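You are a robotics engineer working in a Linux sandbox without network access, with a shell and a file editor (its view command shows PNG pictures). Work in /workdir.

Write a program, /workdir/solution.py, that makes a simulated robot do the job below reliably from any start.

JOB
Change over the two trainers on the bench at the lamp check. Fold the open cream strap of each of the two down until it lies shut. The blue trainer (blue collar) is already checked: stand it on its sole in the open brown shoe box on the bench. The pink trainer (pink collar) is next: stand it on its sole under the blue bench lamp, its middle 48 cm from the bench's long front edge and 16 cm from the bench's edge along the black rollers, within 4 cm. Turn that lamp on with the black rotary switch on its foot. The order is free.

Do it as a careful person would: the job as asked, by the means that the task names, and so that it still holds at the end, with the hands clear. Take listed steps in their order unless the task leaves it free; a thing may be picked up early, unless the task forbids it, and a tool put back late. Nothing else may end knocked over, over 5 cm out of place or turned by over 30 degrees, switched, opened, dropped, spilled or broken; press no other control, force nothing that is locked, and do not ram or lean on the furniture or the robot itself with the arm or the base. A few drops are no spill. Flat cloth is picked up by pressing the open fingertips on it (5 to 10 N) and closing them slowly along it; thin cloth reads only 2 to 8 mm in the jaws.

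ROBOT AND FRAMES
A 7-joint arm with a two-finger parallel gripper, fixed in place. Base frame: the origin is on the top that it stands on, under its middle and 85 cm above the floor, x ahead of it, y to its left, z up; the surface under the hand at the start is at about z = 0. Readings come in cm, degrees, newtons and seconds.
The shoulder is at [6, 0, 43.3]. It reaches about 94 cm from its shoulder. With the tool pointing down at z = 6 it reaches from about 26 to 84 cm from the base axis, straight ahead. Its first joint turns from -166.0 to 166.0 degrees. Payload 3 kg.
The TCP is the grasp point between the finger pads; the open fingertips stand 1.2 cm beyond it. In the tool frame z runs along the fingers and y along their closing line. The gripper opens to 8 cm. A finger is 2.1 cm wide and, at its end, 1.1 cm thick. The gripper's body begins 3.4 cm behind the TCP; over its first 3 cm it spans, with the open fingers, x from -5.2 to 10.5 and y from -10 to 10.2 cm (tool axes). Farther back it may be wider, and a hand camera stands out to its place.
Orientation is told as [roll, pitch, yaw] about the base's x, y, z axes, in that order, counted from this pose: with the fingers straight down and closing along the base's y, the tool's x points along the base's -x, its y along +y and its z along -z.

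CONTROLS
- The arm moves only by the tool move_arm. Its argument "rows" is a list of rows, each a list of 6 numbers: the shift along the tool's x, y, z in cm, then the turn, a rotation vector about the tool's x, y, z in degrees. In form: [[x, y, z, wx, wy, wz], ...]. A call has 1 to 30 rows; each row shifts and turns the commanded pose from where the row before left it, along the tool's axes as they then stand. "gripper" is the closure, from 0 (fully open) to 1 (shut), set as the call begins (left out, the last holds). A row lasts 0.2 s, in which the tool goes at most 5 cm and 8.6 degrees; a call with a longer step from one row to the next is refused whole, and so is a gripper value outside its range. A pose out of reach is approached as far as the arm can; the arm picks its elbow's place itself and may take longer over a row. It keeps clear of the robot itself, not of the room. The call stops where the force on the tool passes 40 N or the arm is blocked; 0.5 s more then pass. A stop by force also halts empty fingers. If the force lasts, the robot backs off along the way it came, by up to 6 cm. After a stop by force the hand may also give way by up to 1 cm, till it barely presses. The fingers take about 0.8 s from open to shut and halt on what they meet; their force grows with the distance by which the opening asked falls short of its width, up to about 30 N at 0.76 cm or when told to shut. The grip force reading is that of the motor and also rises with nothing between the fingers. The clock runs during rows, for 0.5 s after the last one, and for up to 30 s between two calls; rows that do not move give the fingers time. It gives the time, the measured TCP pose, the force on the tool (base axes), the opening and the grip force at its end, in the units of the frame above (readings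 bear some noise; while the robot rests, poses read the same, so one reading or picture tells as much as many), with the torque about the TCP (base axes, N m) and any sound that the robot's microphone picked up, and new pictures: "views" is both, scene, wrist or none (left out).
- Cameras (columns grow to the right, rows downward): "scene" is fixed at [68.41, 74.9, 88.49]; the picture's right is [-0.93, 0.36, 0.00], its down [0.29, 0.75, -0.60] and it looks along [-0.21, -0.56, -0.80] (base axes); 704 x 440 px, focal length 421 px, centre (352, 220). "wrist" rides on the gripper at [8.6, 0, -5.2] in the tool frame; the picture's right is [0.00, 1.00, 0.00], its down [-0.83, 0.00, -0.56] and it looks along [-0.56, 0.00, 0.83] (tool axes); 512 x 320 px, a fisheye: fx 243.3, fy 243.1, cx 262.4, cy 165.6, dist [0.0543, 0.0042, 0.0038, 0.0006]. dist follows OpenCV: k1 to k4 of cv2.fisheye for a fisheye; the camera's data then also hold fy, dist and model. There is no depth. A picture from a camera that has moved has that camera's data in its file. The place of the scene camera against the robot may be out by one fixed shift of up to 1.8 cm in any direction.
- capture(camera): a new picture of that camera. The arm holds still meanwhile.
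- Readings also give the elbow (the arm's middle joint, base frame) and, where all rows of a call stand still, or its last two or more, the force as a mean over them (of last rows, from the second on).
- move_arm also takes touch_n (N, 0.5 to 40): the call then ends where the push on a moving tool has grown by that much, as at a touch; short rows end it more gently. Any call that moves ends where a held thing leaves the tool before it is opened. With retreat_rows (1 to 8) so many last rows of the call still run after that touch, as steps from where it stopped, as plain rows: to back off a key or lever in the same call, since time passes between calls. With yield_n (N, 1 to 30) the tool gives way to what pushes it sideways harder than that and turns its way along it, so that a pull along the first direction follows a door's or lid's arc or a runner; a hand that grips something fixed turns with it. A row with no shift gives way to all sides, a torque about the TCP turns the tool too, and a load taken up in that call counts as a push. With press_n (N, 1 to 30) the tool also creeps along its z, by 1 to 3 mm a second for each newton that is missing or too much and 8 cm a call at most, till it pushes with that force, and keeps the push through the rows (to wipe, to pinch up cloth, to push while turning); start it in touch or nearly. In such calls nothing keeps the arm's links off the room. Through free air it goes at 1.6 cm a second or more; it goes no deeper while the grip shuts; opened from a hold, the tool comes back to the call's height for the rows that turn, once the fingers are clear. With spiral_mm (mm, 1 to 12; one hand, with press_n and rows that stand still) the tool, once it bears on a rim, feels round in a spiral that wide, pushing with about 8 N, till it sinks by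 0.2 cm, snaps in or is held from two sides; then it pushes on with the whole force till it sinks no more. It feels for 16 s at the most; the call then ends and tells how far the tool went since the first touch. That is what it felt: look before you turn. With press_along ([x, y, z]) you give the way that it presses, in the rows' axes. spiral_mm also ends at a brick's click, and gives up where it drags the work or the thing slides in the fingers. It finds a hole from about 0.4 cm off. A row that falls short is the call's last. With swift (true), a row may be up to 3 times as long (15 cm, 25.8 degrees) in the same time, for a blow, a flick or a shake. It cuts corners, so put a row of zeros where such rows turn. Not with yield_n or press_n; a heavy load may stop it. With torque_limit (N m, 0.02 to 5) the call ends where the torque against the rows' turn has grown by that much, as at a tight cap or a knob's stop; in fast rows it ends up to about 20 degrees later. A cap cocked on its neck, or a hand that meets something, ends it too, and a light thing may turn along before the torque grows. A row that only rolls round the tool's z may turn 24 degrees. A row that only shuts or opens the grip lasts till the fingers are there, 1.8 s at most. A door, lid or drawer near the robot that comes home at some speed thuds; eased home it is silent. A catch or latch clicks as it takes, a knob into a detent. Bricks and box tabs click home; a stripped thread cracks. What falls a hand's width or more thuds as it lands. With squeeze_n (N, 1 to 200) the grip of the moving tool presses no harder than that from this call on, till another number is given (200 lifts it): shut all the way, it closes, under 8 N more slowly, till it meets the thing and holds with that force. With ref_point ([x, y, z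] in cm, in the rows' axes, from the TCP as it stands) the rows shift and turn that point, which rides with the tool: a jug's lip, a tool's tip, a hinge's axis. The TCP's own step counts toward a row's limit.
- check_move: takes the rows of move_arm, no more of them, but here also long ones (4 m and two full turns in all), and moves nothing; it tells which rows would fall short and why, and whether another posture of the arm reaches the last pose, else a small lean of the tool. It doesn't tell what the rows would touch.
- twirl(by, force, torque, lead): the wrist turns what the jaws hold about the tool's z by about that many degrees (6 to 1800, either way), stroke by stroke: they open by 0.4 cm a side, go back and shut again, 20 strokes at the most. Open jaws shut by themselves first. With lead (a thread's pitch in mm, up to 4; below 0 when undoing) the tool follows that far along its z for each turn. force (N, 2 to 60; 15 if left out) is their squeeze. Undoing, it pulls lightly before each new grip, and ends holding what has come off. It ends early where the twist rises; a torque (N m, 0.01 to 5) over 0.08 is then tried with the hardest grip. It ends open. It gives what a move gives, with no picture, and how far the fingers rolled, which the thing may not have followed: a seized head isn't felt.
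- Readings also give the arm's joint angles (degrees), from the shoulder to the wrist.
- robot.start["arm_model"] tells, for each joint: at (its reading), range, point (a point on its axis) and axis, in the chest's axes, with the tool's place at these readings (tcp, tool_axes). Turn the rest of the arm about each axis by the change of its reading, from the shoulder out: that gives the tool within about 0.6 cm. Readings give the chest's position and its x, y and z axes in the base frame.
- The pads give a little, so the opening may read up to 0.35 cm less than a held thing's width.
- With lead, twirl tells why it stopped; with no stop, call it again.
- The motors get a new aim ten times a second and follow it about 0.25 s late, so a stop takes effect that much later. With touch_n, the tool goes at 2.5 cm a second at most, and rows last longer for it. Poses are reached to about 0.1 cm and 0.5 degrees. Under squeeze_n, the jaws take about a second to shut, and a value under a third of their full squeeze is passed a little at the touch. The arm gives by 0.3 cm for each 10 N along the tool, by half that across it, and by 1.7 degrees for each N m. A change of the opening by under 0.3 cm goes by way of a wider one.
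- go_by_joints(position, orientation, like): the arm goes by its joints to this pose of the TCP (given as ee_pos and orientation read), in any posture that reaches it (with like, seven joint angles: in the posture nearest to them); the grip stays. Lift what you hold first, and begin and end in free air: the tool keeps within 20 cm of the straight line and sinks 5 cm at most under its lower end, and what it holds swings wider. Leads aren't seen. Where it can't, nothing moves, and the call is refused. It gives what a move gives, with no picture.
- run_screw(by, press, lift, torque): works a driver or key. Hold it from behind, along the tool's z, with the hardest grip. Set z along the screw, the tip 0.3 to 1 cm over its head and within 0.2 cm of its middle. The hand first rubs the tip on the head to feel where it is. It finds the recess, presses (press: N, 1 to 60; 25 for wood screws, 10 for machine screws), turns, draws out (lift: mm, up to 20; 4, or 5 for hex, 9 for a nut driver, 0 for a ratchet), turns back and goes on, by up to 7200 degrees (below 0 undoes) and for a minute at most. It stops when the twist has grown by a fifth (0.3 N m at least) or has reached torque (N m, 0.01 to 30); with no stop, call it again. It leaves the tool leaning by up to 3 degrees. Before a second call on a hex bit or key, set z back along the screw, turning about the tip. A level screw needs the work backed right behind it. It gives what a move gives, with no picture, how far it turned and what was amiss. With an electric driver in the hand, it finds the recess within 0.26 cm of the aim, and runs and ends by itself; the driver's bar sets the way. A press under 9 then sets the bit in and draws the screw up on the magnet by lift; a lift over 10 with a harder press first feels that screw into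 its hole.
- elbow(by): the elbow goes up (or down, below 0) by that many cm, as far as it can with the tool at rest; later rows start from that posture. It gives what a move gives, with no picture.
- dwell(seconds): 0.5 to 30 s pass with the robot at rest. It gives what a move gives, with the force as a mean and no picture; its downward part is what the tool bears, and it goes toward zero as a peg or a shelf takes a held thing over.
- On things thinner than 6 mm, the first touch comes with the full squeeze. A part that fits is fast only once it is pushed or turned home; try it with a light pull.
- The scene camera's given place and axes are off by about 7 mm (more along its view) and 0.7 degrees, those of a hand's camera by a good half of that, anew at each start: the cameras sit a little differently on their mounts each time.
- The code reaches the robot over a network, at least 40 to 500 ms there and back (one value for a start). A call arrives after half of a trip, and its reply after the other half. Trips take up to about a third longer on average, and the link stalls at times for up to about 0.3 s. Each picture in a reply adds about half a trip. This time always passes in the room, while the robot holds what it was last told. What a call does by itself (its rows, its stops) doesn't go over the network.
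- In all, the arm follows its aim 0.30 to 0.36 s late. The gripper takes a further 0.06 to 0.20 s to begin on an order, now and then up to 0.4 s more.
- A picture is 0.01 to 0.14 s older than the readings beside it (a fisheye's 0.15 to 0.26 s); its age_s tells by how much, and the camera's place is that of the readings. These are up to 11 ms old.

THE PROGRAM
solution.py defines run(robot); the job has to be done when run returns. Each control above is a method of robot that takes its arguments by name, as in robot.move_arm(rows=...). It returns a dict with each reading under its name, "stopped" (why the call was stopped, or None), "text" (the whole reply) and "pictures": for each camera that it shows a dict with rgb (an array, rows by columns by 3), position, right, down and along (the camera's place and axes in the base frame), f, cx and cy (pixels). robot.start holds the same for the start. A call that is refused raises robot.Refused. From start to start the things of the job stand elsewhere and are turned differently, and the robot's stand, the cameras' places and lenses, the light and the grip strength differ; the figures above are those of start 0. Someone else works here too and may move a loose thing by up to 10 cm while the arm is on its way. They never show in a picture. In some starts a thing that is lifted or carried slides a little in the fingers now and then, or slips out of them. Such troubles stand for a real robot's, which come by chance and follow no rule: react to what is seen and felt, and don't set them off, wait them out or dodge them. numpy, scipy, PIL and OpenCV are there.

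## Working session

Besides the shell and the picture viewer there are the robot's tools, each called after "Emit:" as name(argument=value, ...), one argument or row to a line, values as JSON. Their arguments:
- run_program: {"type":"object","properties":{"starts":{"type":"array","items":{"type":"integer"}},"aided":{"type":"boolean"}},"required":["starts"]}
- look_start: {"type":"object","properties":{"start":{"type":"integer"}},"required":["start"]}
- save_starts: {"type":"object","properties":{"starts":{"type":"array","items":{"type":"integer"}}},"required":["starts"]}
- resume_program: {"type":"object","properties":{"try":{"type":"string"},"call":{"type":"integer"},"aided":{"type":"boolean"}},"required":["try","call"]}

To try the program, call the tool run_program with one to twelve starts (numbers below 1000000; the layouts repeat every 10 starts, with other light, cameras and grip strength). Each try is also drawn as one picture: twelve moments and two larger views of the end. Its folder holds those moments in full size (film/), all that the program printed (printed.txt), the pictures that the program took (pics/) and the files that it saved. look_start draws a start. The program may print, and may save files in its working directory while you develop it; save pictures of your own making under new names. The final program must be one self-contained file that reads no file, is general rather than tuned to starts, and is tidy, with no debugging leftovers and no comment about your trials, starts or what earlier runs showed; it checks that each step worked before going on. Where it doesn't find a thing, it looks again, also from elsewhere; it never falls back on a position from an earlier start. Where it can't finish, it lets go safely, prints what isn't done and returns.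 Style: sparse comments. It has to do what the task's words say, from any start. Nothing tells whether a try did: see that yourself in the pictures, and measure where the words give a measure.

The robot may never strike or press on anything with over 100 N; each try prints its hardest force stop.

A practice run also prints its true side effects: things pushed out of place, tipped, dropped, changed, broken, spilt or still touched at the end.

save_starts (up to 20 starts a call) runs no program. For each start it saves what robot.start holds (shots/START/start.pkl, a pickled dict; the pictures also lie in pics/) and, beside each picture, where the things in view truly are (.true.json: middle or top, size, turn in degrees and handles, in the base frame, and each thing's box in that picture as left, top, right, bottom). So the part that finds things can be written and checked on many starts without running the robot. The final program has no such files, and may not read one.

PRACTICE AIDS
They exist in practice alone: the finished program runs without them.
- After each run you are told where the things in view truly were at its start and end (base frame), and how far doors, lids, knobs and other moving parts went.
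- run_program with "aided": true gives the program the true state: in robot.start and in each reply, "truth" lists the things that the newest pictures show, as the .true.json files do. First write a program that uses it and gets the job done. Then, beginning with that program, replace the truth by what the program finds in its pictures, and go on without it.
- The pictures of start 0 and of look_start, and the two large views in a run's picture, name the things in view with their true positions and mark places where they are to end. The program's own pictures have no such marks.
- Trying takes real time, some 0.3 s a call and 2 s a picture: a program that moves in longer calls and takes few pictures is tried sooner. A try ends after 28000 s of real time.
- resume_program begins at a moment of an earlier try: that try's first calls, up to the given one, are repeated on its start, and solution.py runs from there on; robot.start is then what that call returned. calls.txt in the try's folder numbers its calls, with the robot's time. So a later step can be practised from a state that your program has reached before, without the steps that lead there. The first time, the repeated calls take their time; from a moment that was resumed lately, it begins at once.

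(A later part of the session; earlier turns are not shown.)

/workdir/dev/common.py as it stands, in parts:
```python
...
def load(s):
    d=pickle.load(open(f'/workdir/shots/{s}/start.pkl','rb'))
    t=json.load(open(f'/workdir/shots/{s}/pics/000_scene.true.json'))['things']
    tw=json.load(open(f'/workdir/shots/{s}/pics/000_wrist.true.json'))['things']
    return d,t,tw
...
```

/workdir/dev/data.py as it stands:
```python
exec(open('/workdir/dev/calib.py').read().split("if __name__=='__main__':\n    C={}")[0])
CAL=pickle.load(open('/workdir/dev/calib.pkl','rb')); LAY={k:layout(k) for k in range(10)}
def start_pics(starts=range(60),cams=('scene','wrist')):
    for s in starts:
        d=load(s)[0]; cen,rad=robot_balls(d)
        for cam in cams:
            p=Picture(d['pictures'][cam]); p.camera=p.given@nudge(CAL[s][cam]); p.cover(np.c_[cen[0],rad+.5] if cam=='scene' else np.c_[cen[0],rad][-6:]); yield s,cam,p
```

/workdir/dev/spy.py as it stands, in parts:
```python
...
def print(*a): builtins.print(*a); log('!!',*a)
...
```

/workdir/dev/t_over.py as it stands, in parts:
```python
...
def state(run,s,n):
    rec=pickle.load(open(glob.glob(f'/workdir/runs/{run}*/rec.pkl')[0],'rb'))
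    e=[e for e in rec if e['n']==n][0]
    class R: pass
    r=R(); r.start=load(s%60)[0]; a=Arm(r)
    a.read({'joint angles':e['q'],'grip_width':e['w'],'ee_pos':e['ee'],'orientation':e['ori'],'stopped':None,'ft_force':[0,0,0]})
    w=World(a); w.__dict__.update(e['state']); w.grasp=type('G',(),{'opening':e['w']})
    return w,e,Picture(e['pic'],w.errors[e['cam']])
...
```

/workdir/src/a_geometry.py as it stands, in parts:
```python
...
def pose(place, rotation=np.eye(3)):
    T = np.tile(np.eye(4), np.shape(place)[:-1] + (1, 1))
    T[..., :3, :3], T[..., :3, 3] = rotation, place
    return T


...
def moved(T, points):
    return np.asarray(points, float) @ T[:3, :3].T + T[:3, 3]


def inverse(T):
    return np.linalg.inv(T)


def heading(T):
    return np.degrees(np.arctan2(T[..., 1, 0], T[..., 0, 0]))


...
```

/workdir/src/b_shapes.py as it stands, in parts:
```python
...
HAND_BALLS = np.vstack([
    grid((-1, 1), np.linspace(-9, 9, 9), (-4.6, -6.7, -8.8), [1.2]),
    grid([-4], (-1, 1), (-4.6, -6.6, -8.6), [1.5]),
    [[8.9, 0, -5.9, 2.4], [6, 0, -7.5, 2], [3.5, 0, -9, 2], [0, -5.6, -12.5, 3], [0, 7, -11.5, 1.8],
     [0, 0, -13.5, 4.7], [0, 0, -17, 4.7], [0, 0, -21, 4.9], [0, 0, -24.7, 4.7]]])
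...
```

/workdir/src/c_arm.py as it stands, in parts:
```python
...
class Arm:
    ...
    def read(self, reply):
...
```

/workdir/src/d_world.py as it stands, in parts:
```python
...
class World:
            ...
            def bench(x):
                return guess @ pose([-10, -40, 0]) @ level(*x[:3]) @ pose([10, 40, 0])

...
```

Emit:
run_program(
  starts=[37,39,40,41,42,44,45,46],
  aided=true,
)

```text
start 37: the program ran to its end; ended at 343 s after 140 calls; force stops 0; side effects: none; picture: runs/029_start37/film.png
truly, at the start (base frame, cm): hook-and-loop strap middle [34.1, 35.8, 9.6], turned to 110.1 degrees (shut 0.0, open 120.0); left trainer middle [35.0, 29.0, 6.6], turned -168.0 degrees; box top [31.7, 74.0, 0.4], turned -121.0 degrees; hook-and-loop strap middle [14.5, 38.1, 9.6], turned to 110.1 degrees (shut 0.0, open 120.0); left trainer middle [11.8, 44.4, 6.6], turned 28.0 degrees; bench UV spot top [36.8, 22.6, 0.0], turned -135.0 degrees; bench lamp switch middle [51.6, 7.8, 4.3], turned to 0.0 degrees (shut 0.0, open 60.0)
truly, at the end (base frame, cm): hook-and-loop strap middle [32.0, 74.6, 9.8], turned to -0.0 degrees (shut 0.0, open 120.0); left trainer middle [31.6, 74.0, 7.0], turned -121.0 degrees; hook-and-loop strap middle [34.3, 24.7, 9.4], turned to -0.0 degrees (shut 0.0, open 120.0); left trainer middle [34.6, 24.0, 6.6], turned -60.0 degrees; bench lamp switch middle [51.6, 7.8, 4.3], turned to 60.0 degrees (shut 0.0, open 60.0); lid middle [56.9, 17.3, 14.4], turned -135.0 degrees; conveyor roller middle [54.1, 30.2, -1.7], turned to 0.0 degrees (shut 0.0, open 360.0); water bottle middle [56.9, 17.3, 7.4], turned -135.0 degrees; conveyor roller middle [57.7, 33.8, -1.7], turned to 0.0 degrees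 (shut 0.0, open 360.0); conveyor roller middle [61.2, 37.4, -1.7], turned to 0.0 degrees (shut 0.0, open 360.0); cement cup middle [38.2, -2.8, 2.5], turned -135.0 degrees; glue syringe middle [24.3, -4.2, 1.1], turned -131.0 degrees; conveyor roller middle [64.8, 41.0, -1.7], turned to 0.0 degrees (shut 0.0, open 360.0)
truly, parts that move: hook-and-loop strap turns from 0 (shut) to 120 (open) degrees: 110.1 at the start, 110.1 to 110.1 on the way, 110.1 at the end; hook-and-loop strap turns from 0 (shut) to 120 (open) degrees: 110.1 at the start, 110.1 to 110.1 on the way, 110.1 at the end; bench lamp switch turns from 0 (shut) to 60 (open) degrees: 0 at the start, 0 to 60 on the way, 60 at the end; conveyor speed switch turns from 0 (shut) to 60 (open) degrees: 0 at the start, 0 to 0 on the way, 0 at the end; outfeed curtain strip turns from 0 (shut) to 80 (open) degrees: -0 at the start, -0 to -0 on the way, -0 at the end; conveyor roller turns from 0 (shut) to 360 (open) degrees: 0 at the start, 0 to 0 on the way, 0 at the end; conveyor roller turns from 0 (shut) to 360 (open) degrees: 0 at the start, 0 to 0 on the way, 0 at the end; conveyor roller turns from 0 (shut) to 360 (open) degrees: 0 at the start, 0 to 0 on the way, 0 at the end
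the pink trainer slipped out of the fingers

start 39: the program ran to its end; ended at 345 s after 155 calls; force stops 0; side effects: none; picture: runs/029_start39/film.png
truly, at the start (base frame, cm): hook-and-loop strap middle [38.6, 33.8, 9.6], turned to 110.1 degrees (shut 0.0, open 120.0); left trainer middle [32.5, 30.6, 6.6], turned 122.0 degrees; box top [33.9, 69.5, 0.5], turned -92.0 degrees; hook-and-loop strap middle [6.5, 58.2, 9.6], turned to 110.1 degrees (shut 0.0, open 120.0); left trainer middle [6.1, 51.3, 6.6], turned -178.0 degrees; bench UV spot top [36.8, 22.6, 0.0], turned -135.0 degrees; bench lamp switch middle [51.6, 7.8, 4.3], turned to 0.0 degrees (shut 0.0, open 60.0); lid middle [56.9, 17.3, 14.4], turned -135.0 degrees; water bottle middle [56.9, 17.3, 7.4], turned -135.0 degrees; outfeed curtain strip middle [74.2, 49.8, 11.2], turned to -0.0 degrees (shut 0.0, open 80.0); conveyor roller middle [57.7, 33.8, -1.7], turned to 0.0 degrees (shut 0.0, open 360.0); outfeed curtain strip middle [66.4, 57.6, 11.2], turned to -0.0 degrees (shut 0.0, open 80.0); conveyor roller middle [61.2, 37.4, -1.7], turned to 0.0 degrees (shut 0.0, open 360.0); conveyor roller middle [54.1, 30.2, -1.7], turned to 0.0 degrees (shut 0.0, open 360.0); outfeed curtain strip middle [81.9, 42.0, 11.2], turned to -0.0 degrees (shut 0.0, open 80.0); conveyor roller middle [64.8, 41.0, -1.7], turned to 0.0 degrees (shut 0.0, open 360.0)
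truly, at the end (base frame, cm): hook-and-loop strap middle [33.8, 70.1, 9.9], turned to -0.0 degrees (shut 0.0, open 120.0); left trainer middle [33.7, 69.4, 7.1], turned -92.0 degrees; hook-and-loop strap middle [34.9, 24.6, 9.4], turned to -0.0 degrees (shut 0.0, open 120.0); left trainer middle [34.7, 23.9, 6.6], turned -90.0 degrees; bench lamp switch middle [51.6, 7.8, 4.3], turned to 60.0 degrees (shut 0.0, open 60.0); conveyor speed switch middle [38.9, 58.8, 34.0], turned to 0.0 degrees (shut 0.0, open 60.0); ledge lamp switch middle [38.9, 58.8, 42.5], turned to 60.0 degrees (shut 0.0, open 60.0); lid middle [56.9, 17.3, 14.4], turned -135.0 degrees; conveyor stop button middle [44.0, 63.9, 34.0], slid to -0.0 (shut 0.0, open 0.4); conveyor roller middle [54.1, 30.2, -1.7], turned to 0.0 degrees (shut 0.0, open 360.0); water bottle middle [56.9, 17.3, 7.4], turned -135.0 degrees; heater switch middle [44.0, 63.9, 42.5], turned to 60.0 degrees (shut 0.0, open 60.0); conveyor roller middle [57.7, 33.8, -1.7], turned to 0.0 degrees (shut 0.0, open 360.0); conveyor roller middle [61.2, 37.4, -1.7], turned to -0.0 degrees (shut 0.0, open 360.0); shoe box middle [33.8, 69.6, 7.6], turned -92.0 degrees; conveyor start button middle [49.1, 69.0, 34.0], slid to -0.0 (shut 0.0, open 0.4)
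truly, parts that move: hook-and-loop strap turns from 0 (shut) to 120 (open) degrees: 110.1 at the start, 110.1 to 110.1 on the way, 110.1 at the end; hook-and-loop strap turns from 0 (shut) to 120 (open) degrees: 110.1 at the start, 110.1 to 110.1 on the way, 110.1 at the end; bench lamp switch turns from 0 (shut) to 60 (open) degrees: 0 at the start, 0 to 60 on the way, 60 at the end; outfeed curtain strip turns from 0 (shut) to 80 (open) degrees: -0 at the start, -0 to -0 on the way, -0 at the end; conveyor roller turns from 0 (shut) to 360 (open) degrees: 0 at the start, 0 to 0 on the way, 0 at the end; outfeed curtain strip turns from 0 (shut) to 80 (open) degrees: -0 at the start, -0 to -0 on the way, -0 at the end; conveyor roller turns from 0 (shut) to 360 (open) degrees: 0 at the start, 0 to 0 on the way, -0 at the end; conveyor roller turns from 0 (shut) to 360 (open) degrees: 0 at the start, 0 to 0 on the way, 0 at the end

start 40: the program ran to its end; ended at 290 s after 126 calls; force stops 0; side effects: none; picture: runs/029_start40/film.png
truly, at the start (base frame, cm): hook-and-loop strap middle [46.8, 3.5, 9.6], turned to 110.1 degrees (shut 0.0, open 120.0); left trainer middle [47.3, -3.4, 6.6], turned -172.0 degrees; box top [76.8, 31.6, 0.4], turned 177.0 degrees; hook-and-loop strap middle [41.1, 31.3, 9.6], turned to 110.1 degrees (shut 0.0, open 120.0); left trainer middle [45.2, 25.7, 6.6], turned -139.0 degrees; bench lamp switch middle [42.0, -31.0, 4.3], turned to 0.0 degrees (shut 0.0, open 60.0)
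truly, at the end (base frame, cm): hook-and-loop strap middle [76.5, 31.6, 9.8], turned to -0.0 degrees (shut 0.0, open 120.0); left trainer middle [77.2, 31.5, 7.0], turned -4.0 degrees; hook-and-loop strap middle [42.3, -7.0, 9.4], turned to -0.0 degrees (shut 0.0, open 120.0); left trainer middle [41.9, -7.6, 6.6], turned -120.0 degrees; bench UV spot top [42.0, -10.0, 0.0], turned -180.0 degrees; bench lamp switch middle [42.0, -31.0, 4.3], turned to 59.9 degrees (shut 0.0, open 60.0); conveyor speed switch middle [69.1, 14.0, 34.0], turned to 0.0 degrees (shut 0.0, open 60.0); lid middle [52.5, -28.0, 14.4], turned 180.0 degrees; ledge lamp switch middle [69.1, 14.0, 42.5], turned to 60.0 degrees (shut 0.0, open 60.0); conveyor stop button middle [76.3, 14.0, 34.0], slid to -0.0 (shut 0.0, open 0.4); water bottle middle [52.5, -28.0, 7.4], turned -180.0 degrees; conveyor roller middle [59.6, -16.9, -1.7], turned to 0.0 degrees (shut 0.0, open 360.0); conveyor roller middle [64.6, -16.9, -1.7], turned to 0.0 degrees (shut 0.0, open 360.0); heater switch middle [76.3, 14.0, 42.5], turned to 60.0 degrees (shut 0.0, open 60.0); glue syringe middle [14.2, -20.1, 1.1], turned -176.0 degrees; cement cup middle [25.0, -29.0, 2.5], turned -180.0 degrees
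truly, parts that move: hook-and-loop strap turns from 0 (shut) to 120 (open) degrees: 110.1 at the start, 110.1 to 110.1 on the way, 110.1 at the end; hook-and-loop strap turns from 0 (shut) to 120 (open) degrees: 110.1 at the start, 110.1 to 110.1 on the way, 110.1 at the end; bench lamp switch turns from 0 (shut) to 60 (open) degrees: 0 at the start, 0 to 59.9 on the way, 59.9 at the end; conveyor speed switch turns from 0 (shut) to 60 (open) degrees: 0 at the start, 0 to 0 on the way, 0 at the end; ledge lamp switch turns from 0 (shut) to 60 (open) degrees: 60 at the start, 60 to 60 on the way, 60 at the end; conveyor stop button slides from 0 (shut) to 4 (open) mm: -0 at the start, -0 to -0 on the way, -0 at the end; heater switch turns from 0 (shut) to 60 (open) degrees: 60 at the start, 60 to 60 on the way, 60 at the end; conveyor start button slides from 0 (shut) to 4 (open) mm: -0 at the start, -0 to -0 on the way, -0 at the end
the blue trainer was not where it had been

start 41: the program ran to its end; ended at 293 s after 162 calls; force stops 0; side effects: none; picture: runs/029_start41/film.png
truly, at the start (base frame, cm): hook-and-loop strap middle [33.0, 34.5, 9.6], turned to 110.1 degrees (shut 0.0, open 120.0); left trainer middle [33.4, 27.6, 6.6], turned -172.0 degrees; box top [33.7, 69.4, 0.5], turned 22.0 degrees; hook-and-loop strap middle [18.5, 53.5, 9.6], turned to 110.1 degrees (shut 0.0, open 120.0); left trainer middle [15.5, 47.2, 6.6], turned 159.0 degrees; bench lamp switch middle [51.6, 7.8, 4.3], turned to 0.0 degrees (shut 0.0, open 60.0); conveyor speed switch middle [38.9, 58.8, 34.0], turned to 0.0 degrees (shut 0.0, open 60.0); ledge lamp switch middle [38.9, 58.8, 42.5], turned to 60.0 degrees (shut 0.0, open 60.0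); conveyor stop button middle [44.0, 63.9, 34.0], slid to -0.0 (shut 0.0, open 0.4); heater switch middle [44.0, 63.9, 42.5], turned to 60.0 degrees (shut 0.0, open 60.0)
truly, at the end (base frame, cm): hook-and-loop strap middle [33.8, 70.1, 9.9], turned to -0.0 degrees (shut 0.0, open 120.0); left trainer middle [33.1, 70.0, 7.1], turned -169.0 degrees; hook-and-loop strap middle [34.4, 24.8, 9.4], turned to -0.0 degrees (shut 0.0, open 120.0); left trainer middle [34.5, 24.1, 6.6], turned -75.0 degrees; bench UV spot top [36.8, 22.6, 0.0], turned -135.0 degrees; bench lamp switch middle [51.6, 7.8, 4.3], turned to 60.0 degrees (shut 0.0, open 60.0); conveyor speed switch middle [38.9, 58.8, 34.0], turned to 0.0 degrees (shut 0.0, open 60.0); ledge lamp switch middle [38.9, 58.8, 42.5], turned to 60.0 degrees (shut 0.0, open 60.0); lid middle [56.9, 17.3, 14.4], turned -135.0 degrees; conveyor stop button middle [44.0, 63.9, 34.0], slid to -0.0 (shut 0.0, open 0.4); conveyor roller middle [54.1, 30.2, -1.7], turned to 0.0 degrees (shut 0.0, open 360.0); water bottle middle [56.9, 17.3, 7.4], turned -135.0 degrees; heater switch middle [44.0, 63.9, 42.5], turned to 60.0 degrees (shut 0.0, open 60.0); conveyor roller middle [57.7, 33.8, -1.7], turned to 0.0 degrees (shut 0.0, open 360.0); shoe box middle [33.7, 69.4, 7.6], turned 22.0 degrees; conveyor start button middle [49.1, 69.0, 34.0], slid to -0.0 (shut 0.0, open 0.4)
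truly, parts that move: hook-and-loop strap turns from 0 (shut) to 120 (open) degrees: 110.1 at the start, 110.1 to 110.1 on the way, 110.1 at the end; hook-and-loop strap turns from 0 (shut) to 120 (open) degrees: 110.1 at the start, 110.1 to 110.3 on the way, 110.3 at the end; bench lamp switch turns from 0 (shut) to 60 (open) degrees: 0 at the start, 0 to 60 on the way, 60 at the end; conveyor speed switch turns from 0 (shut) to 60 (open) degrees: 0 at the start, 0 to 0 on the way, 0 at the end; ledge lamp switch turns from 0 (shut) to 60 (open) degrees: 60 at the start, 60 to 60 on the way, 60 at the end; conveyor stop button slides from 0 (shut) to 4 (open) mm: -0 at the start, -0 to -0 on the way, -0 at the end; heater switch turns from 0 (shut) to 60 (open) degrees: 60 at the start, 60 to 60 on the way, 60 at the end; conveyor start button slides from 0 (shut) to 4 (open) mm: -0 at the start, -0 to -0 on the way, -0 at the end

start 42: the program ran to its end; ended at 622 s after 285 calls; force stops 0; side effects: none; picture: runs/029_start42/film.png
truly, at the start (base frame, cm): hook-and-loop strap middle [36.3, 16.4, 9.6], turned to 110.1 degrees (shut 0.0, open 120.0); left trainer middle [34.0, 22.9, 6.6], turned 24.0 degrees; box top [35.1, 72.4, 0.4], turned 41.0 degrees; hook-and-loop strap middle [19.0, 54.4, 9.6], turned to 110.1 degrees (shut 0.0, open 120.0); left trainer middle [15.6, 48.4, 6.6], turned 155.0 degrees; bench lamp switch middle [51.6, 7.8, 4.3], turned to 0.0 degrees (shut 0.0, open 60.0); conveyor speed switch middle [38.9, 58.8, 34.0], turned to 0.0 degrees (shut 0.0, open 60.0); ledge lamp switch middle [38.9, 58.8, 42.5], turned to 60.0 degrees (shut 0.0, open 60.0); conveyor stop button middle [44.0, 63.9, 34.0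], slid to -0.0 (shut 0.0, open 0.4); heater switch middle [44.0, 63.9, 42.5], turned to 60.0 degrees (shut 0.0, open 60.0); conveyor start button middle [49.1, 69.0, 34.0], slid to -0.0 (shut 0.0, open 0.4); main switch middle [49.1, 69.0, 42.5], turned to 60.0 degrees (shut 0.0, open 60.0); lid middle [56.9, 17.3, 14.4], turned -135.0 degrees; conveyor roller middle [54.1, 30.2, -1.7], turned to 0.0 degrees (shut 0.0, open 360.0); outfeed curtain strip middle [58.6, 65.3, 11.2], turned to -0.0 degrees (shut 0.0, open 80.0); water bottle middle [56.9, 17.3, 7.4], turned -135.0 degrees
truly, at the end (base frame, cm): hook-and-loop strap middle [34.8, 72.3, 9.8], turned to -0.0 degrees (shut 0.0, open 120.0); left trainer middle [35.5, 72.4, 7.0], turned 17.0 degrees; hook-and-loop strap middle [34.9, 24.6, 9.4], turned to -0.0 degrees (shut 0.0, open 120.0); left trainer middle [34.8, 23.9, 6.6], turned -90.0 degrees; bench lamp switch middle [51.6, 7.8, 4.3], turned to 60.0 degrees (shut 0.0, open 60.0); conveyor speed switch middle [38.9, 58.8, 34.0], turned to 0.0 degrees (shut 0.0, open 60.0); ledge lamp switch middle [38.9, 58.8, 42.5], turned to 60.0 degrees (shut 0.0, open 60.0); lid middle [56.9, 17.3, 14.4], turned -135.0 degrees; conveyor stop button middle [44.0, 63.9, 34.0], slid to -0.0 (shut 0.0, open 0.4); conveyor roller middle [54.1, 30.2, -1.7], turned to 0.0 degrees (shut 0.0, open 360.0); water bottle middle [56.9, 17.3, 7.4], turned -135.0 degrees; heater switch middle [44.0, 63.9, 42.5], turned to 60.0 degrees (shut 0.0, open 60.0); conveyor roller middle [57.7, 33.8, -1.7], turned to 0.0 degrees (shut 0.0, open 360.0); conveyor roller middle [61.2, 37.4, -1.7], turned to 0.0 degrees (shut 0.0, open 360.0); conveyor start button middle [49.1, 69.0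, 34.0], slid to -0.0 (shut 0.0, open 0.4); cement cup middle [38.2, -2.8, 2.5], turned -135.0 degrees
truly, parts that move: hook-and-loop strap turns from 0 (shut) to 120 (open) degrees: 110.1 at the start, 110.1 to 110.1 on the way, 110.1 at the end; hook-and-loop strap turns from 0 (shut) to 120 (open) degrees: 110.1 at the start, 110.1 to 110.1 on the way, 110.1 at the end; bench lamp switch turns from 0 (shut) to 60 (open) degrees: 0 at the start, 0 to 60 on the way, 60 at the end; conveyor speed switch turns from 0 (shut) to 60 (open) degrees: 0 at the start, 0 to 0 on the way, 0 at the end; ledge lamp switch turns from 0 (shut) to 60 (open) degrees: 60 at the start, 60 to 60 on the way, 60 at the end; conveyor stop button slides from 0 (shut) to 4 (open) mm: -0 at the start, -0 to -0 on the way, -0 at the end; heater switch turns from 0 (shut) to 60 (open) degrees: 60 at the start, 60 to 60 on the way, 60 at the end; conveyor start button slides from 0 (shut) to 4 (open) mm: -0 at the start, -0 to -0 on the way, -0 at the end
the blue trainer was not where it had been
the blue trainer slipped out of the fingers
the fingers did not get behind the strap
the fingers did not get behind the strap
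the arm found no clear way
the arm found no clear way

start 44: the program ran to its end; ended at 351 s after 167 calls; force stops 0; side effects: none; picture: runs/029_start44/film.png
truly, at the start (base frame, cm): hook-and-loop strap middle [24.9, -31.8, 9.6], turned to 110.1 degrees (shut 0.0, open 120.0); left trainer middle [19.6, -36.3, 6.6], turned 135.0 degrees; box top [67.8, -30.2, 0.4], turned 129.0 degrees; hook-and-loop strap middle [45.3, -17.7, 9.6], turned to 110.1 degrees (shut 0.0, open 120.0); left trainer middle [43.9, -10.9, 6.6], turned 17.0 degrees; bench UV spot top [19.1, -33.2, 0.0], turned 135.0 degrees; bench lamp switch middle [4.3, -48.1, 4.3], turned to 0.0 degrees (shut 0.0, open 60.0); conveyor speed switch middle [55.2, -35.4, 34.0], turned to 0.0 degrees (shut 0.0, open 60.0); ledge lamp switch middle [55.2, -35.4, 42.5], turned to 60.0 degrees (shut 0.0, open 60.0); conveyor stop button middle [60.3, -40.5, 34.0], slid to -0.0 (shut 0.0, open 0.4); heater switch middle [60.3, -40.5, 42.5], turned to 60.0 degrees (shut 0.0, open 60.0); conveyor start button middle [65.4, -45.6, 34.0], slid to -0.0 (shut 0.0, open 0.4); main switch middle [65.4, -45.6, 42.5], turned to 60.0 degrees (shut 0.0, open 60.0); shoe box middle [67.8, -30.2, 7.5], turned 129.0 degrees; outfeed curtain strip middle [61.8, -55.1, 11.2], turned to -0.0 degrees (shut 0.0, open 80.0); lid middle [13.8, -53.4, 14.4], turned 135.0 degrees
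truly, at the end (base frame, cm): hook-and-loop strap middle [66.7, -30.2, 9.8], turned to -0.0 degrees (shut 0.0, open 120.0); left trainer middle [66.9, -30.9, 7.0], turned -63.0 degrees; hook-and-loop strap middle [21.2, -31.7, 9.4], turned to -0.0 degrees (shut 0.0, open 120.0); left trainer middle [20.5, -31.7, 6.6], turned -178.0 degrees; bench lamp switch middle [4.3, -48.1, 4.3], turned to 60.0 degrees (shut 0.0, open 60.0); conveyor speed switch middle [55.2, -35.4, 34.0], turned to 0.0 degrees (shut 0.0, open 60.0); ledge lamp switch middle [55.2, -35.4, 42.5], turned to 60.0 degrees (shut 0.0, open 60.0); lid middle [13.8, -53.4, 14.4], turned 135.0 degrees; conveyor stop button middle [60.3, -40.5, 34.0], slid to -0.0 (shut 0.0, open 0.4); conveyor roller middle [26.6, -50.5, -1.7], turned to 0.0 degrees (shut 0.0, open 360.0); water bottle middle [13.8, -53.4, 7.4], turned 135.0 degrees; heater switch middle [60.3, -40.5, 42.5], turned to 60.0 degrees (shut 0.0, open 60.0); conveyor roller middle [30.2, -54.1, -1.7], turned to 0.0 degrees (shut 0.0, open 360.0); conveyor roller middle [33.8, -57.7, -1.7], turned to 0.0 degrees (shut 0.0, open 360.0); conveyor start button middle [65.4, -45.6, 34.0], slid to -0.0 (shut 0.0, open 0.4); shoe box middle [67.5, -30.1, 7.5], turned 128.0 degrees
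truly, parts that move: hook-and-loop strap turns from 0 (shut) to 120 (open) degrees: 110.1 at the start, 110.1 to 110.1 on the way, 110.1 at the end; hook-and-loop strap turns from 0 (shut) to 120 (open) degrees: 110.1 at the start, 110.1 to 110.1 on the way, 110.1 at the end; bench lamp switch turns from 0 (shut) to 60 (open) degrees: 0 at the start, 0 to 60 on the way, 60 at the end; conveyor speed switch turns from 0 (shut) to 60 (open) degrees: 0 at the start, 0 to 0 on the way, 0 at the end; ledge lamp switch turns from 0 (shut) to 60 (open) degrees: 60 at the start, 60 to 60 on the way, 60 at the end; conveyor stop button slides from 0 (shut) to 4 (open) mm: -0 at the start, -0 to -0 on the way, -0 at the end; heater switch turns from 0 (shut) to 60 (open) degrees: 60 at the start, 60 to 60 on the way, 60 at the end; conveyor start button slides from 0 (shut) to 4 (open) mm: -0 at the start, -0 to -0 on the way, -0 at the end
the pink trainer slid in the fingers

start 45: the program ran to its end; ended at 275 s after 132 calls; force stops 0; side effects: none; picture: runs/029_start45/film.png
truly, at the start (base frame, cm): hook-and-loop strap middle [21.1, 30.6, 9.6], turned to 110.1 degrees (shut 0.0, open 120.0); left trainer middle [28.0, 29.9, 6.6], turned -91.0 degrees; hook-and-loop strap middle [5.1, 45.9, 9.6], turned to 110.1 degrees (shut 0.0, open 120.0); left trainer middle [11.2, 49.2, 6.6], turned -58.0 degrees; bench UV spot top [36.8, 22.6, 0.0], turned -135.0 degrees; bench lamp switch middle [51.6, 7.8, 4.3], turned to 0.0 degrees (shut 0.0, open 60.0); lid middle [56.9, 17.3, 14.4], turned -135.0 degrees; lid middle [46.7, -11.3, 14.4], turned -135.0 degrees; cement cup middle [38.2, -2.8, 2.5], turned -135.0 degrees; cleaner spray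 bottle trigger middle [33.9, -18.3, 18.0], turned to -0.0 degrees (shut 0.0, open 20.0); water bottle middle [56.9, 17.3, 7.4], turned -135.0 degrees; cement bottle middle [46.7, -11.3, 7.4], turned -135.0 degrees; glue syringe middle [24.3, -4.2, 1.1], turned -131.0 degrees; crepe rubber block middle [30.1, -10.2, 1.1], turned -123.0 degrees; cleaner spray bottle middle [36.1, -20.5, 11.2], turned -45.0 degrees; scrap tin middle [66.5, 7.8, 3.0], turned -135.0 degrees
truly, at the end (base frame, cm): hook-and-loop strap middle [32.2, 75.7, 9.8], turned to -0.0 degrees (shut 0.0, open 120.0); left trainer middle [32.7, 76.2, 7.0], turned 52.0 degrees; hook-and-loop strap middle [34.8, 24.8, 9.4], turned to -0.0 degrees (shut 0.0, open 120.0); left trainer middle [34.7, 24.1, 6.6], turned -90.0 degrees; bench lamp switch middle [51.6, 7.8, 4.3], turned to 60.0 degrees (shut 0.0, open 60.0); conveyor speed switch middle [38.9, 58.8, 34.0], turned to 0.0 degrees (shut 0.0, open 60.0); ledge lamp switch middle [38.9, 58.8, 42.5], turned to 60.0 degrees (shut 0.0, open 60.0); lid middle [56.9, 17.3, 14.4], turned -135.0 degrees; conveyor stop button middle [44.0, 63.9, 34.0], slid to -0.0 (shut 0.0, open 0.4); conveyor roller middle [54.1, 30.2, -1.7], turned to 0.0 degrees (shut 0.0, open 360.0); water bottle middle [56.9, 17.3, 7.4], turned -135.0 degrees; heater switch middle [44.0, 63.9, 42.5], turned to 60.0 degrees (shut 0.0, open 60.0); conveyor roller middle [57.7, 33.8, -1.7], turned to 0.0 degrees (shut 0.0, open 360.0); conveyor start button middle [49.1, 69.0, 34.0], slid to -0.0 (shut 0.0, open 0.4); conveyor roller middle [61.2, 37.4, -1.7], turned to 0.0 degrees (shut 0.0, open 360.0); cement cup middle [38.2, -2.8, 2.5], turned -135.0 degrees
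truly, parts that move: hook-and-loop strap turns from 0 (shut) to 120 (open) degrees: 110.1 at the start, 110.1 to 110.1 on the way, 110.1 at the end; hook-and-loop strap turns from 0 (shut) to 120 (open) degrees: 110.1 at the start, 110.1 to 110.1 on the way, 110.1 at the end; bench lamp switch turns from 0 (shut) to 60 (open) degrees: 0 at the start, 0 to 60 on the way, 60 at the end; cleaner spray bottle trigger turns from 0 (shut) to 20 (open) degrees: -0 at the start, -0 to -0 on the way, -0 at the end; ledge lamp switch turns from 0 (shut) to 60 (open) degrees: 60 at the start, 60 to 60 on the way, 60 at the end; conveyor speed switch turns from 0 (shut) to 60 (open) degrees: 0 at the start, 0 to 0 on the way, 0 at the end; heater switch turns from 0 (shut) to 60 (open) degrees: 60 at the start, 60 to 60 on the way, 60 at the end; conveyor stop button slides from 0 (shut) to 4 (open) mm: -0 at the start, -0 to -0 on the way, -0 at the end
the strap of the blue trainer did not shut

start 46: the program ran to its end; ended at 266 s after 137 calls; force stops 0; side effects: none; picture: runs/029_start46/film.png
truly, at the start (base frame, cm): hook-and-loop strap middle [23.2, 27.2, 9.6], turned to 110.1 degrees (shut 0.0, open 120.0); left trainer middle [30.1, 27.0, 6.6], turned -87.0 degrees; hook-and-loop strap middle [10.4, 40.2, 9.6], turned to 110.1 degrees (shut 0.0, open 120.0); left trainer middle [10.4, 47.1, 6.6], turned 4.0 degrees; bench UV spot top [36.8, 22.6, 0.0], turned -135.0 degrees; bench lamp switch middle [51.6, 7.8, 4.3], turned to 0.0 degrees (shut 0.0, open 60.0); lid middle [56.9, 17.3, 14.4], turned -135.0 degrees; water bottle middle [56.9, 17.3, 7.4], turned -135.0 degrees; scrap tin middle [66.5, 7.8, 3.0], turned -135.0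 degrees; cement crumb middle [66.7, 9.7, 0.9], turned -135.0 degrees; cement crumb middle [64.6, 7.6, 0.9], turned -121.0 degrees; cement crumb middle [68.4, 7.9, 0.9], turned -107.0 degrees; cement crumb middle [66.4, 5.9, 0.9], turned -93.0 degrees; outfeed curtain strip middle [82.0, 42.0, 11.2], turned to -0.0 degrees (shut 0.0, open 80.0); outfeed curtain strip middle [89.7, 34.2, 11.2], turned to -0.0 degrees (shut 0.0, open 80.0); conveyor roller middle [54.1, 30.2, -1.7], turned to 0.0 degrees (shut 0.0, open 360.0)
truly, at the end (base frame, cm): hook-and-loop strap middle [33.9, 69.4, 9.9], turned to -0.0 degrees (shut 0.0, open 120.0); left trainer middle [34.1, 68.6, 7.2], turned -66.0 degrees; hook-and-loop strap middle [34.3, 24.8, 9.4], turned to -0.0 degrees (shut 0.0, open 120.0); left trainer middle [34.4, 24.0, 6.6], turned -75.0 degrees; bench lamp switch middle [51.6, 7.8, 4.3], turned to 60.0 degrees (shut 0.0, open 60.0); conveyor speed switch middle [38.9, 58.8, 34.0], turned to 0.0 degrees (shut 0.0, open 60.0); ledge lamp switch middle [38.9, 58.8, 42.5], turned to 60.0 degrees (shut 0.0, open 60.0); lid middle [56.9, 17.3, 14.4], turned -135.0 degrees; conveyor stop button middle [44.0, 63.9, 34.0], slid to -0.0 (shut 0.0, open 0.4); conveyor roller middle [54.1, 30.2, -1.7], turned to 0.0 degrees (shut 0.0, open 360.0); water bottle middle [56.9, 17.3, 7.4], turned -135.0 degrees; heater switch middle [44.0, 63.9, 42.5], turned to 60.0 degrees (shut 0.0, open 60.0); conveyor roller middle [57.7, 33.8, -1.7], turned to 0.0 degrees (shut 0.0, open 360.0); shoe box middle [33.8, 69.1, 7.6], turned 113.0 degrees; conveyor roller middle [61.2, 37.3, -1.7], turned to -0.0 degrees (shut 0.0, open 360.0); conveyor start button middle [49.1, 69.0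, 34.0], slid to -0.0 (shut 0.0, open 0.4)
truly, parts that move: hook-and-loop strap turns from 0 (shut) to 120 (open) degrees: 110.1 at the start, 110.1 to 110.1 on the way, 110.1 at the end; hook-and-loop strap turns from 0 (shut) to 120 (open) degrees: 110.1 at the start, 9.5 to 110.1 on the way, 9.5 at the end; bench lamp switch turns from 0 (shut) to 60 (open) degrees: 0 at the start, 0 to 60 on the way, 60 at the end; outfeed curtain strip turns from 0 (shut) to 80 (open) degrees: -0 at the start, -0 to -0 on the way, -0 at the end; outfeed curtain strip turns from 0 (shut) to 80 (open) degrees: -0 at the start, -0 to -0 on the way, -0 at the end; conveyor roller turns from 0 (shut) to 360 (open) degrees: 0 at the start, 0 to 0 on the way, 0 at the end; ledge lamp switch turns from 0 (shut) to 60 (open) degrees: 60 at the start, 60 to 60 on the way, 60 at the end; conveyor speed switch turns from 0 (shut) to 60 (open) degrees: 0 at the start, 0 to 0 on the way, 0 at the end
the strap of the blue trainer did not shut
```

```bash
cd /workdir && for s in 45 46; do echo == $s; dev/brief 029_start$s 130 | sed 's/| pink.*//' | grep -B12 -A12 "did not shut" | cut -c1-100; done
```

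```text
== 45
 look | blue wrist [-16.3 -38.6] -137 t0 s0.52 E0.1/-1/t0
SURVEY
 look | blue wrist [-16.5 -38.8] -137 t0 s0.63 E0.2/-1/t0 
FOLD blue
 look | blue wrist [-16.4 -38.7] -137 t0 s0.72 E0.1/-1/t0 
 14 31.8 move n4 [-24.6 -30.1 16.6] F[0.7, 0.0, 0.2] w0.0 
 15 35.1 move n12 [-24.2 -29.8 10.9] F[0.5, 0.2, 0.1] w0.0 
 look | blue wrist [-16.4 -38.8] -138 t0 s0.55 E0.2/-2/t0 
 18 38.2 move n30 [-23.4 -30.9 10.8] F[-0.1, 0.8, 0.7] w0.0 s 6: touch 
 19 40.4 move n6 [-16.9 -34.3 21.9] F[-0.5, 0.0, -0.3] w0.0 
 look | blue wrist [-16. -38.8] -139 t0 s0.71 E0.1/-1/t0 
!! the strap of the blue trainer did not shut
 look | blue wrist [-16. -38.8] -139 t0 s0.71 E0.1/-1/t0 
FOLD blue
 look | blue wrist [-16. -38.8] -139 t0 s0.71 E0.1/-1/t0 
 27 48.3 move n4 [-23.9 -30. 16.8] F[-0.2, 0.9, -0.8] w0.0 
 28 51.8 move n13 [-23.9 -29.7 10.7] F[-0.2, -0.6, 0.4] w0.0 
 look | blue wrist [-16.1 -38.9] -139 t0 s0.58 E0.2/-1/t0
 31 60.0 move n30 [-17.1 -40.3 12.5] F[0.8, 0.1, 0.7] w0.0 
 32 61.8 move n4 [-15.4 -40.8 11.6] F[0.2, -0.3, 0.2] w0.0 click 
 33 63.6 move n5 [-16.6 -34.5 22. ] F[-0.7, -0.6, 0.7] w0.0 
 look | blue wrist [-15.8 -38.8] -140 t0 s0.66 E0.1/-1/t0 
FIND box
 look | blue wrist [-15.7 -38.7] -137 t0 s0.33 E0.2/2/t0 
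== 46
 look
SURVEY
 look | blue wrist [-17.1 -42.6] -133 t0 s0.47 E0.3/-0/t0 
FOLD blue
 look | blue wrist [-16.9 -42.4] -133 t0 s0.66 E0.1/-1/t0 
 13 23.5 move n4 [-25.6 -34.1 16.7] F[-0.4, 0.2, -0.2] w0.0 
 14 26.8 move n13 [-25.6 -34.3 10.5] F[-0.2, -0.1, 0.4] w0.0 
 look | blue wrist [-16.9 -42.3] -133 t0 s0.54 E0.1/-1/t0
 17 29.6 move n30 [-24.4 -35.5 10.8] F[0.1, -0.9, 0.3] w0.0 s 6: touch 
 18 31.5 move n6 [-16.6 -36.5 21.4] F[-0.3, -0.2, 0.7] w0.0 
 look | blue wrist [-16.6 -42.5] -135 t0 s0.62 E0.1/-1/t0 
!! the strap of the blue trainer did not shut
 look | blue wrist [-16.6 -42.5] -135 t0 s0.62 E0.1/-1/t0 
FOLD blue
 look | blue wrist [-16.6 -42.5] -134 t0 s0.63 E0.1/-1/t0 
 26 38.6 move n4 [-25. -34.1 16.6] F[-0.2, 0.2, 0.4] w0.0 
 27 41.7 move n12 [-25.1 -34.1 10.7] F[0.8, -0.4, -0.2] w0.0 
 look | blue wrist [-16.6 -42.4] -134 t0 s0.58 E0.1/-1/t0 
 30 49.8 move n30 [-17. -43.9 12.4] F[-0.8, -0.7, -0.3] w0.0 
 31 51.1 move n3 [-15.9 -44.3 11.9] F[-2.2, -4.8, 8.9] w0.0 click 
 32 52.9 move n5 [-16.3 -36.7 21.1] F[0.0, -0.2, 0.1] w0.0 
 look | blue wrist [-16.3 -42.5] -135 t0 s0.64 E0.1/-1/t0 
FIND box
 look | blue wrist [-16.1 -42.6] -135 t0 s0.44 E0.2/-0/t0 
```

```bash
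cd /workdir && dev/brief 029_start42 150 | sed -E 's/ \| box.*//; s/ s0\.[0-9]+//g; s/ t0 / /g' | sed -n '/slipped/,/CHECK_LAMP/p' | grep -v "move n[134] " | cut -c1-110 | head -90
```

```text
!! the blue trainer slipped out of the fingers
 look | blue wrist [-15.9 -46.2] -27 E0.2/0/t0 | pink wrist [-12.3 -16.8] 110 E0.2/0/t0
FOLD blue
REACH_FOR blue aside
 look | blue wrist [-15.9 -46.1] -28 E0.1/-1/t0
 grasp (([-1.9, 0. , 13.1]), ([ 0.2, -0.5, -0.8]), (0.6, 2.6)) cpu15
PICK blue
 39 107.9 move n7 [-17.5 -45.2 13.1] F[-0.3, -0.4, 0.6] w5.5 
 look | blue HELD [-15.6 -46.3 1.5] -29 t1 E0.1/-1/t1
SET_DOWN aside
 look | blue HELD [-13.6 -37.9 4. ] -60 t2 E0.1/-1/t3
 48 119.9 move n12 [-15.1 -36.1 13.1] F[-0.4, 0.3, -2.3] w1.54 s 11: touch 
FIND blue
 look | blue wrist [-14. -38.] -60 E0.0/-1/t0 | pink wrist [-12.2 -16.7] 109 E0.1/-1/t0
FOLD blue
REACH_FOR blue aside
 look | blue wrist [-14. -38.] -60 E0.0/-1/t0 | pink wrist [-12.2 -16.9] 109 E0.2/-1/t0
 grasp (([-1.9, 0. , 13. ]), ([ 0.2, -0.3, -0.9]), (0.6, 2.6)) cpu15
PICK blue
 59 150.3 move n10 [-15. -36.4 13. ] F[0.4, 0.6, -0.1] w5.49 
 look | blue HELD [-13.8 -38.2 1.7] -62 t1 E0.1/-1/t1
SET_DOWN aside
 look | blue HELD [-13.9 -38. 4. ] -60 t1 E0.1/-1/t1 | pink wrist [-12.2 -16.8] 110 E0.1/0/t0
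 68 161.3 move n12 [-15.3 -36.1 12.9] F[-0.8, -0.1, -2.5] w1.6 s 11: touch 
FIND blue
 look | blue wrist [-13.9 -37.9] -60 E0.1/-1/t0 | pink wrist [-12.2 -16.7] 109 E0.1/-1/t0
FOLD pink
 look | blue wrist [-13.9 -38.] -59 E0.1/0/t0 | pink wrist [-12.2 -16.9] 110 E0.2/-0/t0
 80 180.4 move n13 [ -1.9 -13. 11.3] F[-0.3, 0.4, 0.0] w0.01 s 13: touch 
 81 183.0 move n9 [-11.3 -16.7 22.1] F[-0.7, 0.2, -0.8] w0.01 
!! the fingers did not get behind the strap
 look | blue wrist [-14. -38.] -59 E0.1/0/t0 | pink wrist [-12.2 -16.9] 110 E0.2/-0/t0
FOLD pink
 look | blue wrist [-13.9 -38.] -59 E0.0/0/t0 | pink wrist [-12.2 -16.9] 110 E0.2/-0/t0
 88 192.4 move n13 [ -2. -13.1 11.3] F[0.6, 0.1, -0.3] w0.01 s 13: touch 
 89 195.1 move n9 [-11.2 -16.6 22.1] F[0.2, -0.3, -0.1] w0.01 
!! the fingers did not get behind the strap
 look | blue wrist [-14. -38.1] -59 E0.1/0/t0 | pink wrist [-12.2 -16.9] 110 E0.2/-0/t0
FOLD pink
 look | blue wrist [-13.9 -38.1] -59 E0.1/0/t0 | pink wrist [-12.2 -16.9] 110 E0.2/-0/t0
 96 205.6 move n12 [ -1.7 -13.1 11.1] F[-0.3, 0.5, 1.0] w0.01 
 look| pink wrist [-12.4 -16.8] 108 E0.3/-2/t0
 99 213.4 move n30 [-13.8 -15.4 11.5] F[0.4, 0.2, -0.2] w0.01 click 
 101 216.8 move n5 [-12.6 -13.2 21.2] F[-0.6, -0.7, -0.8] w0.01 
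 look | blue wrist [-13.9 -38.1] -59 E0.1/0/t0 | pink wrist [-12.6 -17.] 112 E0.2/-0/t0
SWITCH_ON
!! the arm found no clear way
 look | blue wrist [-13.9 -38.1] -59 E0.1/0/t0 | pink wrist [-12.6 -16.9] 112 E0.2/-0/t0
FOLD blue
REACH_FOR blue aside
 look | blue wrist [-13.9 -38.] -60 E0.1/-1/t0 | pink wrist [-12.7 -16.9] 111 E0.2/-2/t0
 grasp (([-1.9, 0. , 13. ]), ([ 0.2, -0.3, -0.9]), (0.6, 2.6)) cpu16
PICK blue
 111 268.0 move n11 [-14.9 -36.4 12.9] F[0.5, 0.4, -0.2] w5.46 
 look | blue HELD [-13.5 -37.7 1.7] -61 t2 E0.0/-1/t4
SET_DOWN aside
 look | blue HELD [-13.7 -37.8 4. ] -61 t2 E0.1/-2/t3 | pink wrist [-12.6 -16.9] 112 E0.2/0/t0
 120 279.4 move n11 [-15.2 -36.1 13. ] F[0.1, 0.4, -2.5] w1.61 s 10: touch 
FIND blue
 look | blue wrist [-13.6 -37.7] -60 E0.1/-1/t0 | pink wrist [-12.6 -16.7] 111 E0.1/-1/t0
FOLD blue
REACH_FOR blue aside
 look | blue wrist [-13.6 -37.8] -60 E0.1/-1/t0 | pink wrist [-12.7 -16.9] 111 E0.2/-1/t0
 grasp (([-1.9, 0. , 13. ]), ([ 0.2, -0.3, -0.9]), (0.6, 2.6)) cpu14
PICK blue
 132 310.7 move n6 [-14.6 -36.2 13. ] F[0.6, -0.1, 0.2] w5.49 
 look | blue HELD [-13.3 -37.8 1.7] -62 t1 E0.0/-1/t2 | pink wrist [-12.7 -17.] 113 E0.3/1/t0
SET_DOWN aside
 look | blue HELD [-13.9 -37.9 4. ] -60 t1 E0.1/-1/t1 | pink wrist [-12.6 -16.9] 112 E0.1/0/t0
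 141 322.2 move n12 [-15.3 -36.1 12.9] F[-0.4, 1.5, 0.6] w1.61 s 11: touch 
FIND blue
 look | blue wrist [-13.9 -38.] -60 E0.0/-1/t0 | pink wrist [-12.6 -16.8] 111 E0.1/-1/t0
FOLD blue
REACH_FOR blue aside
 look | blue wrist [-14. -37.9] -60 E0.2/-1/t0 | pink wrist [-12.5 -16.9] 111 E0.1/-1/t0
 grasp (([-5.2, 0. , 9.6]), ([ 0.3, -0. , -1. ]), (4.8, 6.6)) cpu16
PICK blue
 152 356.1 move n17 [-16.6 -33.4 9.6] F[0.7, -0.3, 0.2] w7.97 
 look | blue HELD [-14.2 -37.9 1.8] -59 t2 E0.1/-0/t1 | pink wrist [-12.4 -16.8] 111 E0.1/-1/t0
SET_DOWN aside
 look | blue HELD [-14.7 -36.9 3.5] -60 t8 E0.4/0/t7 | pink wrist [-12.6 -16.8] 112 E0.1/-0/t0
 look | blue HELD [-18. -38.3 3.8] -150 t1 E0.3/-0/t1 | pink wrist [-12.7 -16.9] 111 E0.2/-1/t0
 166 374.4 move n12 [-13.2 -35.1 9.6] F[-0.7, 0.5, -2.0] w5.57 s 10: touch 
FIND blue
 look | blue wrist [-18. -38.1] -150 E0.1/-0/t0 | pink wrist [-12.7 -16.9] 112 E0.2/-0/t0
FOLD blue
 look | blue wrist [-18. -38.1] -150 E0.1/-0/t0 | pink wrist [-12.6 -16.9] 112 E0.1/-0/t0
 176 389.5 move n12 [-23.9 -27.9 10.8] F[-0.1, 0.1, 0.1] w0.02 
 look | blue wrist [-18. -38.2] -151 E0.2/-1/t0
 179 397.5 move n30 [-19.3 -39.3 12.6] F[2.8, -0.9, 2.3] w0.02 
```

```bash
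cd /workdir && cat > /tmp/t1.py <<'EOF'
exec(open('/workdir/dev/t_over.py').read().split("if __name__=='__main__':\n    ims")[0])
np.set_printoptions(precision=1,suppress=True,linewidth=200)
def rel(run,s,n,name,tcps):
    w,e,p=state(run,s,n); T=w.poses[name]
    R=(inverse(T)@w.arm.pose)[:3,:3]; print(run,n,'tool x',R[:,0].round(2).tolist(),'z',R[:,2].round(2).tolist(), 'box err',w.poses['box'][:2,3],heading(w.poses['box']), 'z',w.bench[2,3])
    for tcp in tcps:
        P=w.arm.pose.copy(); P[:3,3]=moved(w.bench,tcp); print('  tcp in trainer',moved(inverse(T),P[:3,3]))
        rim=np.vstack([np.linspace(a,b,200) for a,b in zip([[-14,-11.75,15],[14,-11.75,15],[14,11.75,15],[-14,11.75,15]],[[14,-11.75,15],[14,11.75,15],[-14,11.75,15],[-14,-11.75,15]])])
        L=moved(inverse(P)@w.poses['box'],rim); d=(np.linalg.norm(L[:,None]-HAND_BALLS[:,:3],axis=2)-HAND_BALLS[:,3]).min(1)
        k=np.flatnonzero(d<2); print('  rim pts in tool frame',[(L[i].round(1).tolist(),float(round(d[i],1))) for i in k[::10]])
rel('029_start42',42,78,'pink',[[-1.9,-13,11.3]])
rel('029_start42',42,94,'pink',[[-1.7,-13.1,11.1]])
EOF
python /tmp/t1.py; python - <<'EOF'
import json
for t in json.load(open('/workdir/shots/42/pics/000_scene.true.json')):
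    if 'box' in t['name']: print(t)
EOF
dev/lg 029_start42 200 | grep -E "^   (79|80|87|88) "
```

```text
029_start42 78 tool x [-0.0, 1.0, -0.09] z [-0.0, -0.09, -1.0] box err [35.3 72. ] 40.65298287577281 z 0.0
  tcp in trainer [  0.2 -10.9  11.3]
  rim pts in tool frame [([-7.1, -0.5, -3.1], 2.0), ([-6.6, -1.6, -3.1], 1.5), ([-6.1, -2.7, -3.2], 1.6), ([-3.8, -8.2, -3.4], 2.0), ([-3.3, -9.3, -3.4], 1.4), ([-2.9, -10.4, -3.4], 1.4), ([-2.4, -11.5, -3.5], 1.9)]
029_start42 94 tool x [0.0, 1.0, -0.09] z [-0.26, -0.08, -0.96] box err [35.3 72.2] 41.502344035240974 z 0.0
  tcp in trainer [  0.  -11.2  11.1]
  rim pts in tool frame [([-7.2, -0.9, -3.2], 2.0), ([-6.7, -2.0, -2.9], 1.8)]
   79 176.8 move n4 [ -1.7 -13.2  16.9] F[0.6, 0.1, 0.2] w0.01  
   80 180.4 move n13 [ -1.9 -13.   11.3] F[-0.3, 0.4, 0.0] w0.01  s 13: touch 
   87 188.9 move n4 [ -1.7 -13.   17. ] F[0.1, -0.1, -0.3] w0.01  
   88 192.4 move n13 [ -2.  -13.1  11.3] F[0.6, 0.1, -0.3] w0.01  s 13: touch Traceback (most recent call last):
  File "<stdin>", line 3, in <module>
TypeError: string indices must be integers, not 'str'
```

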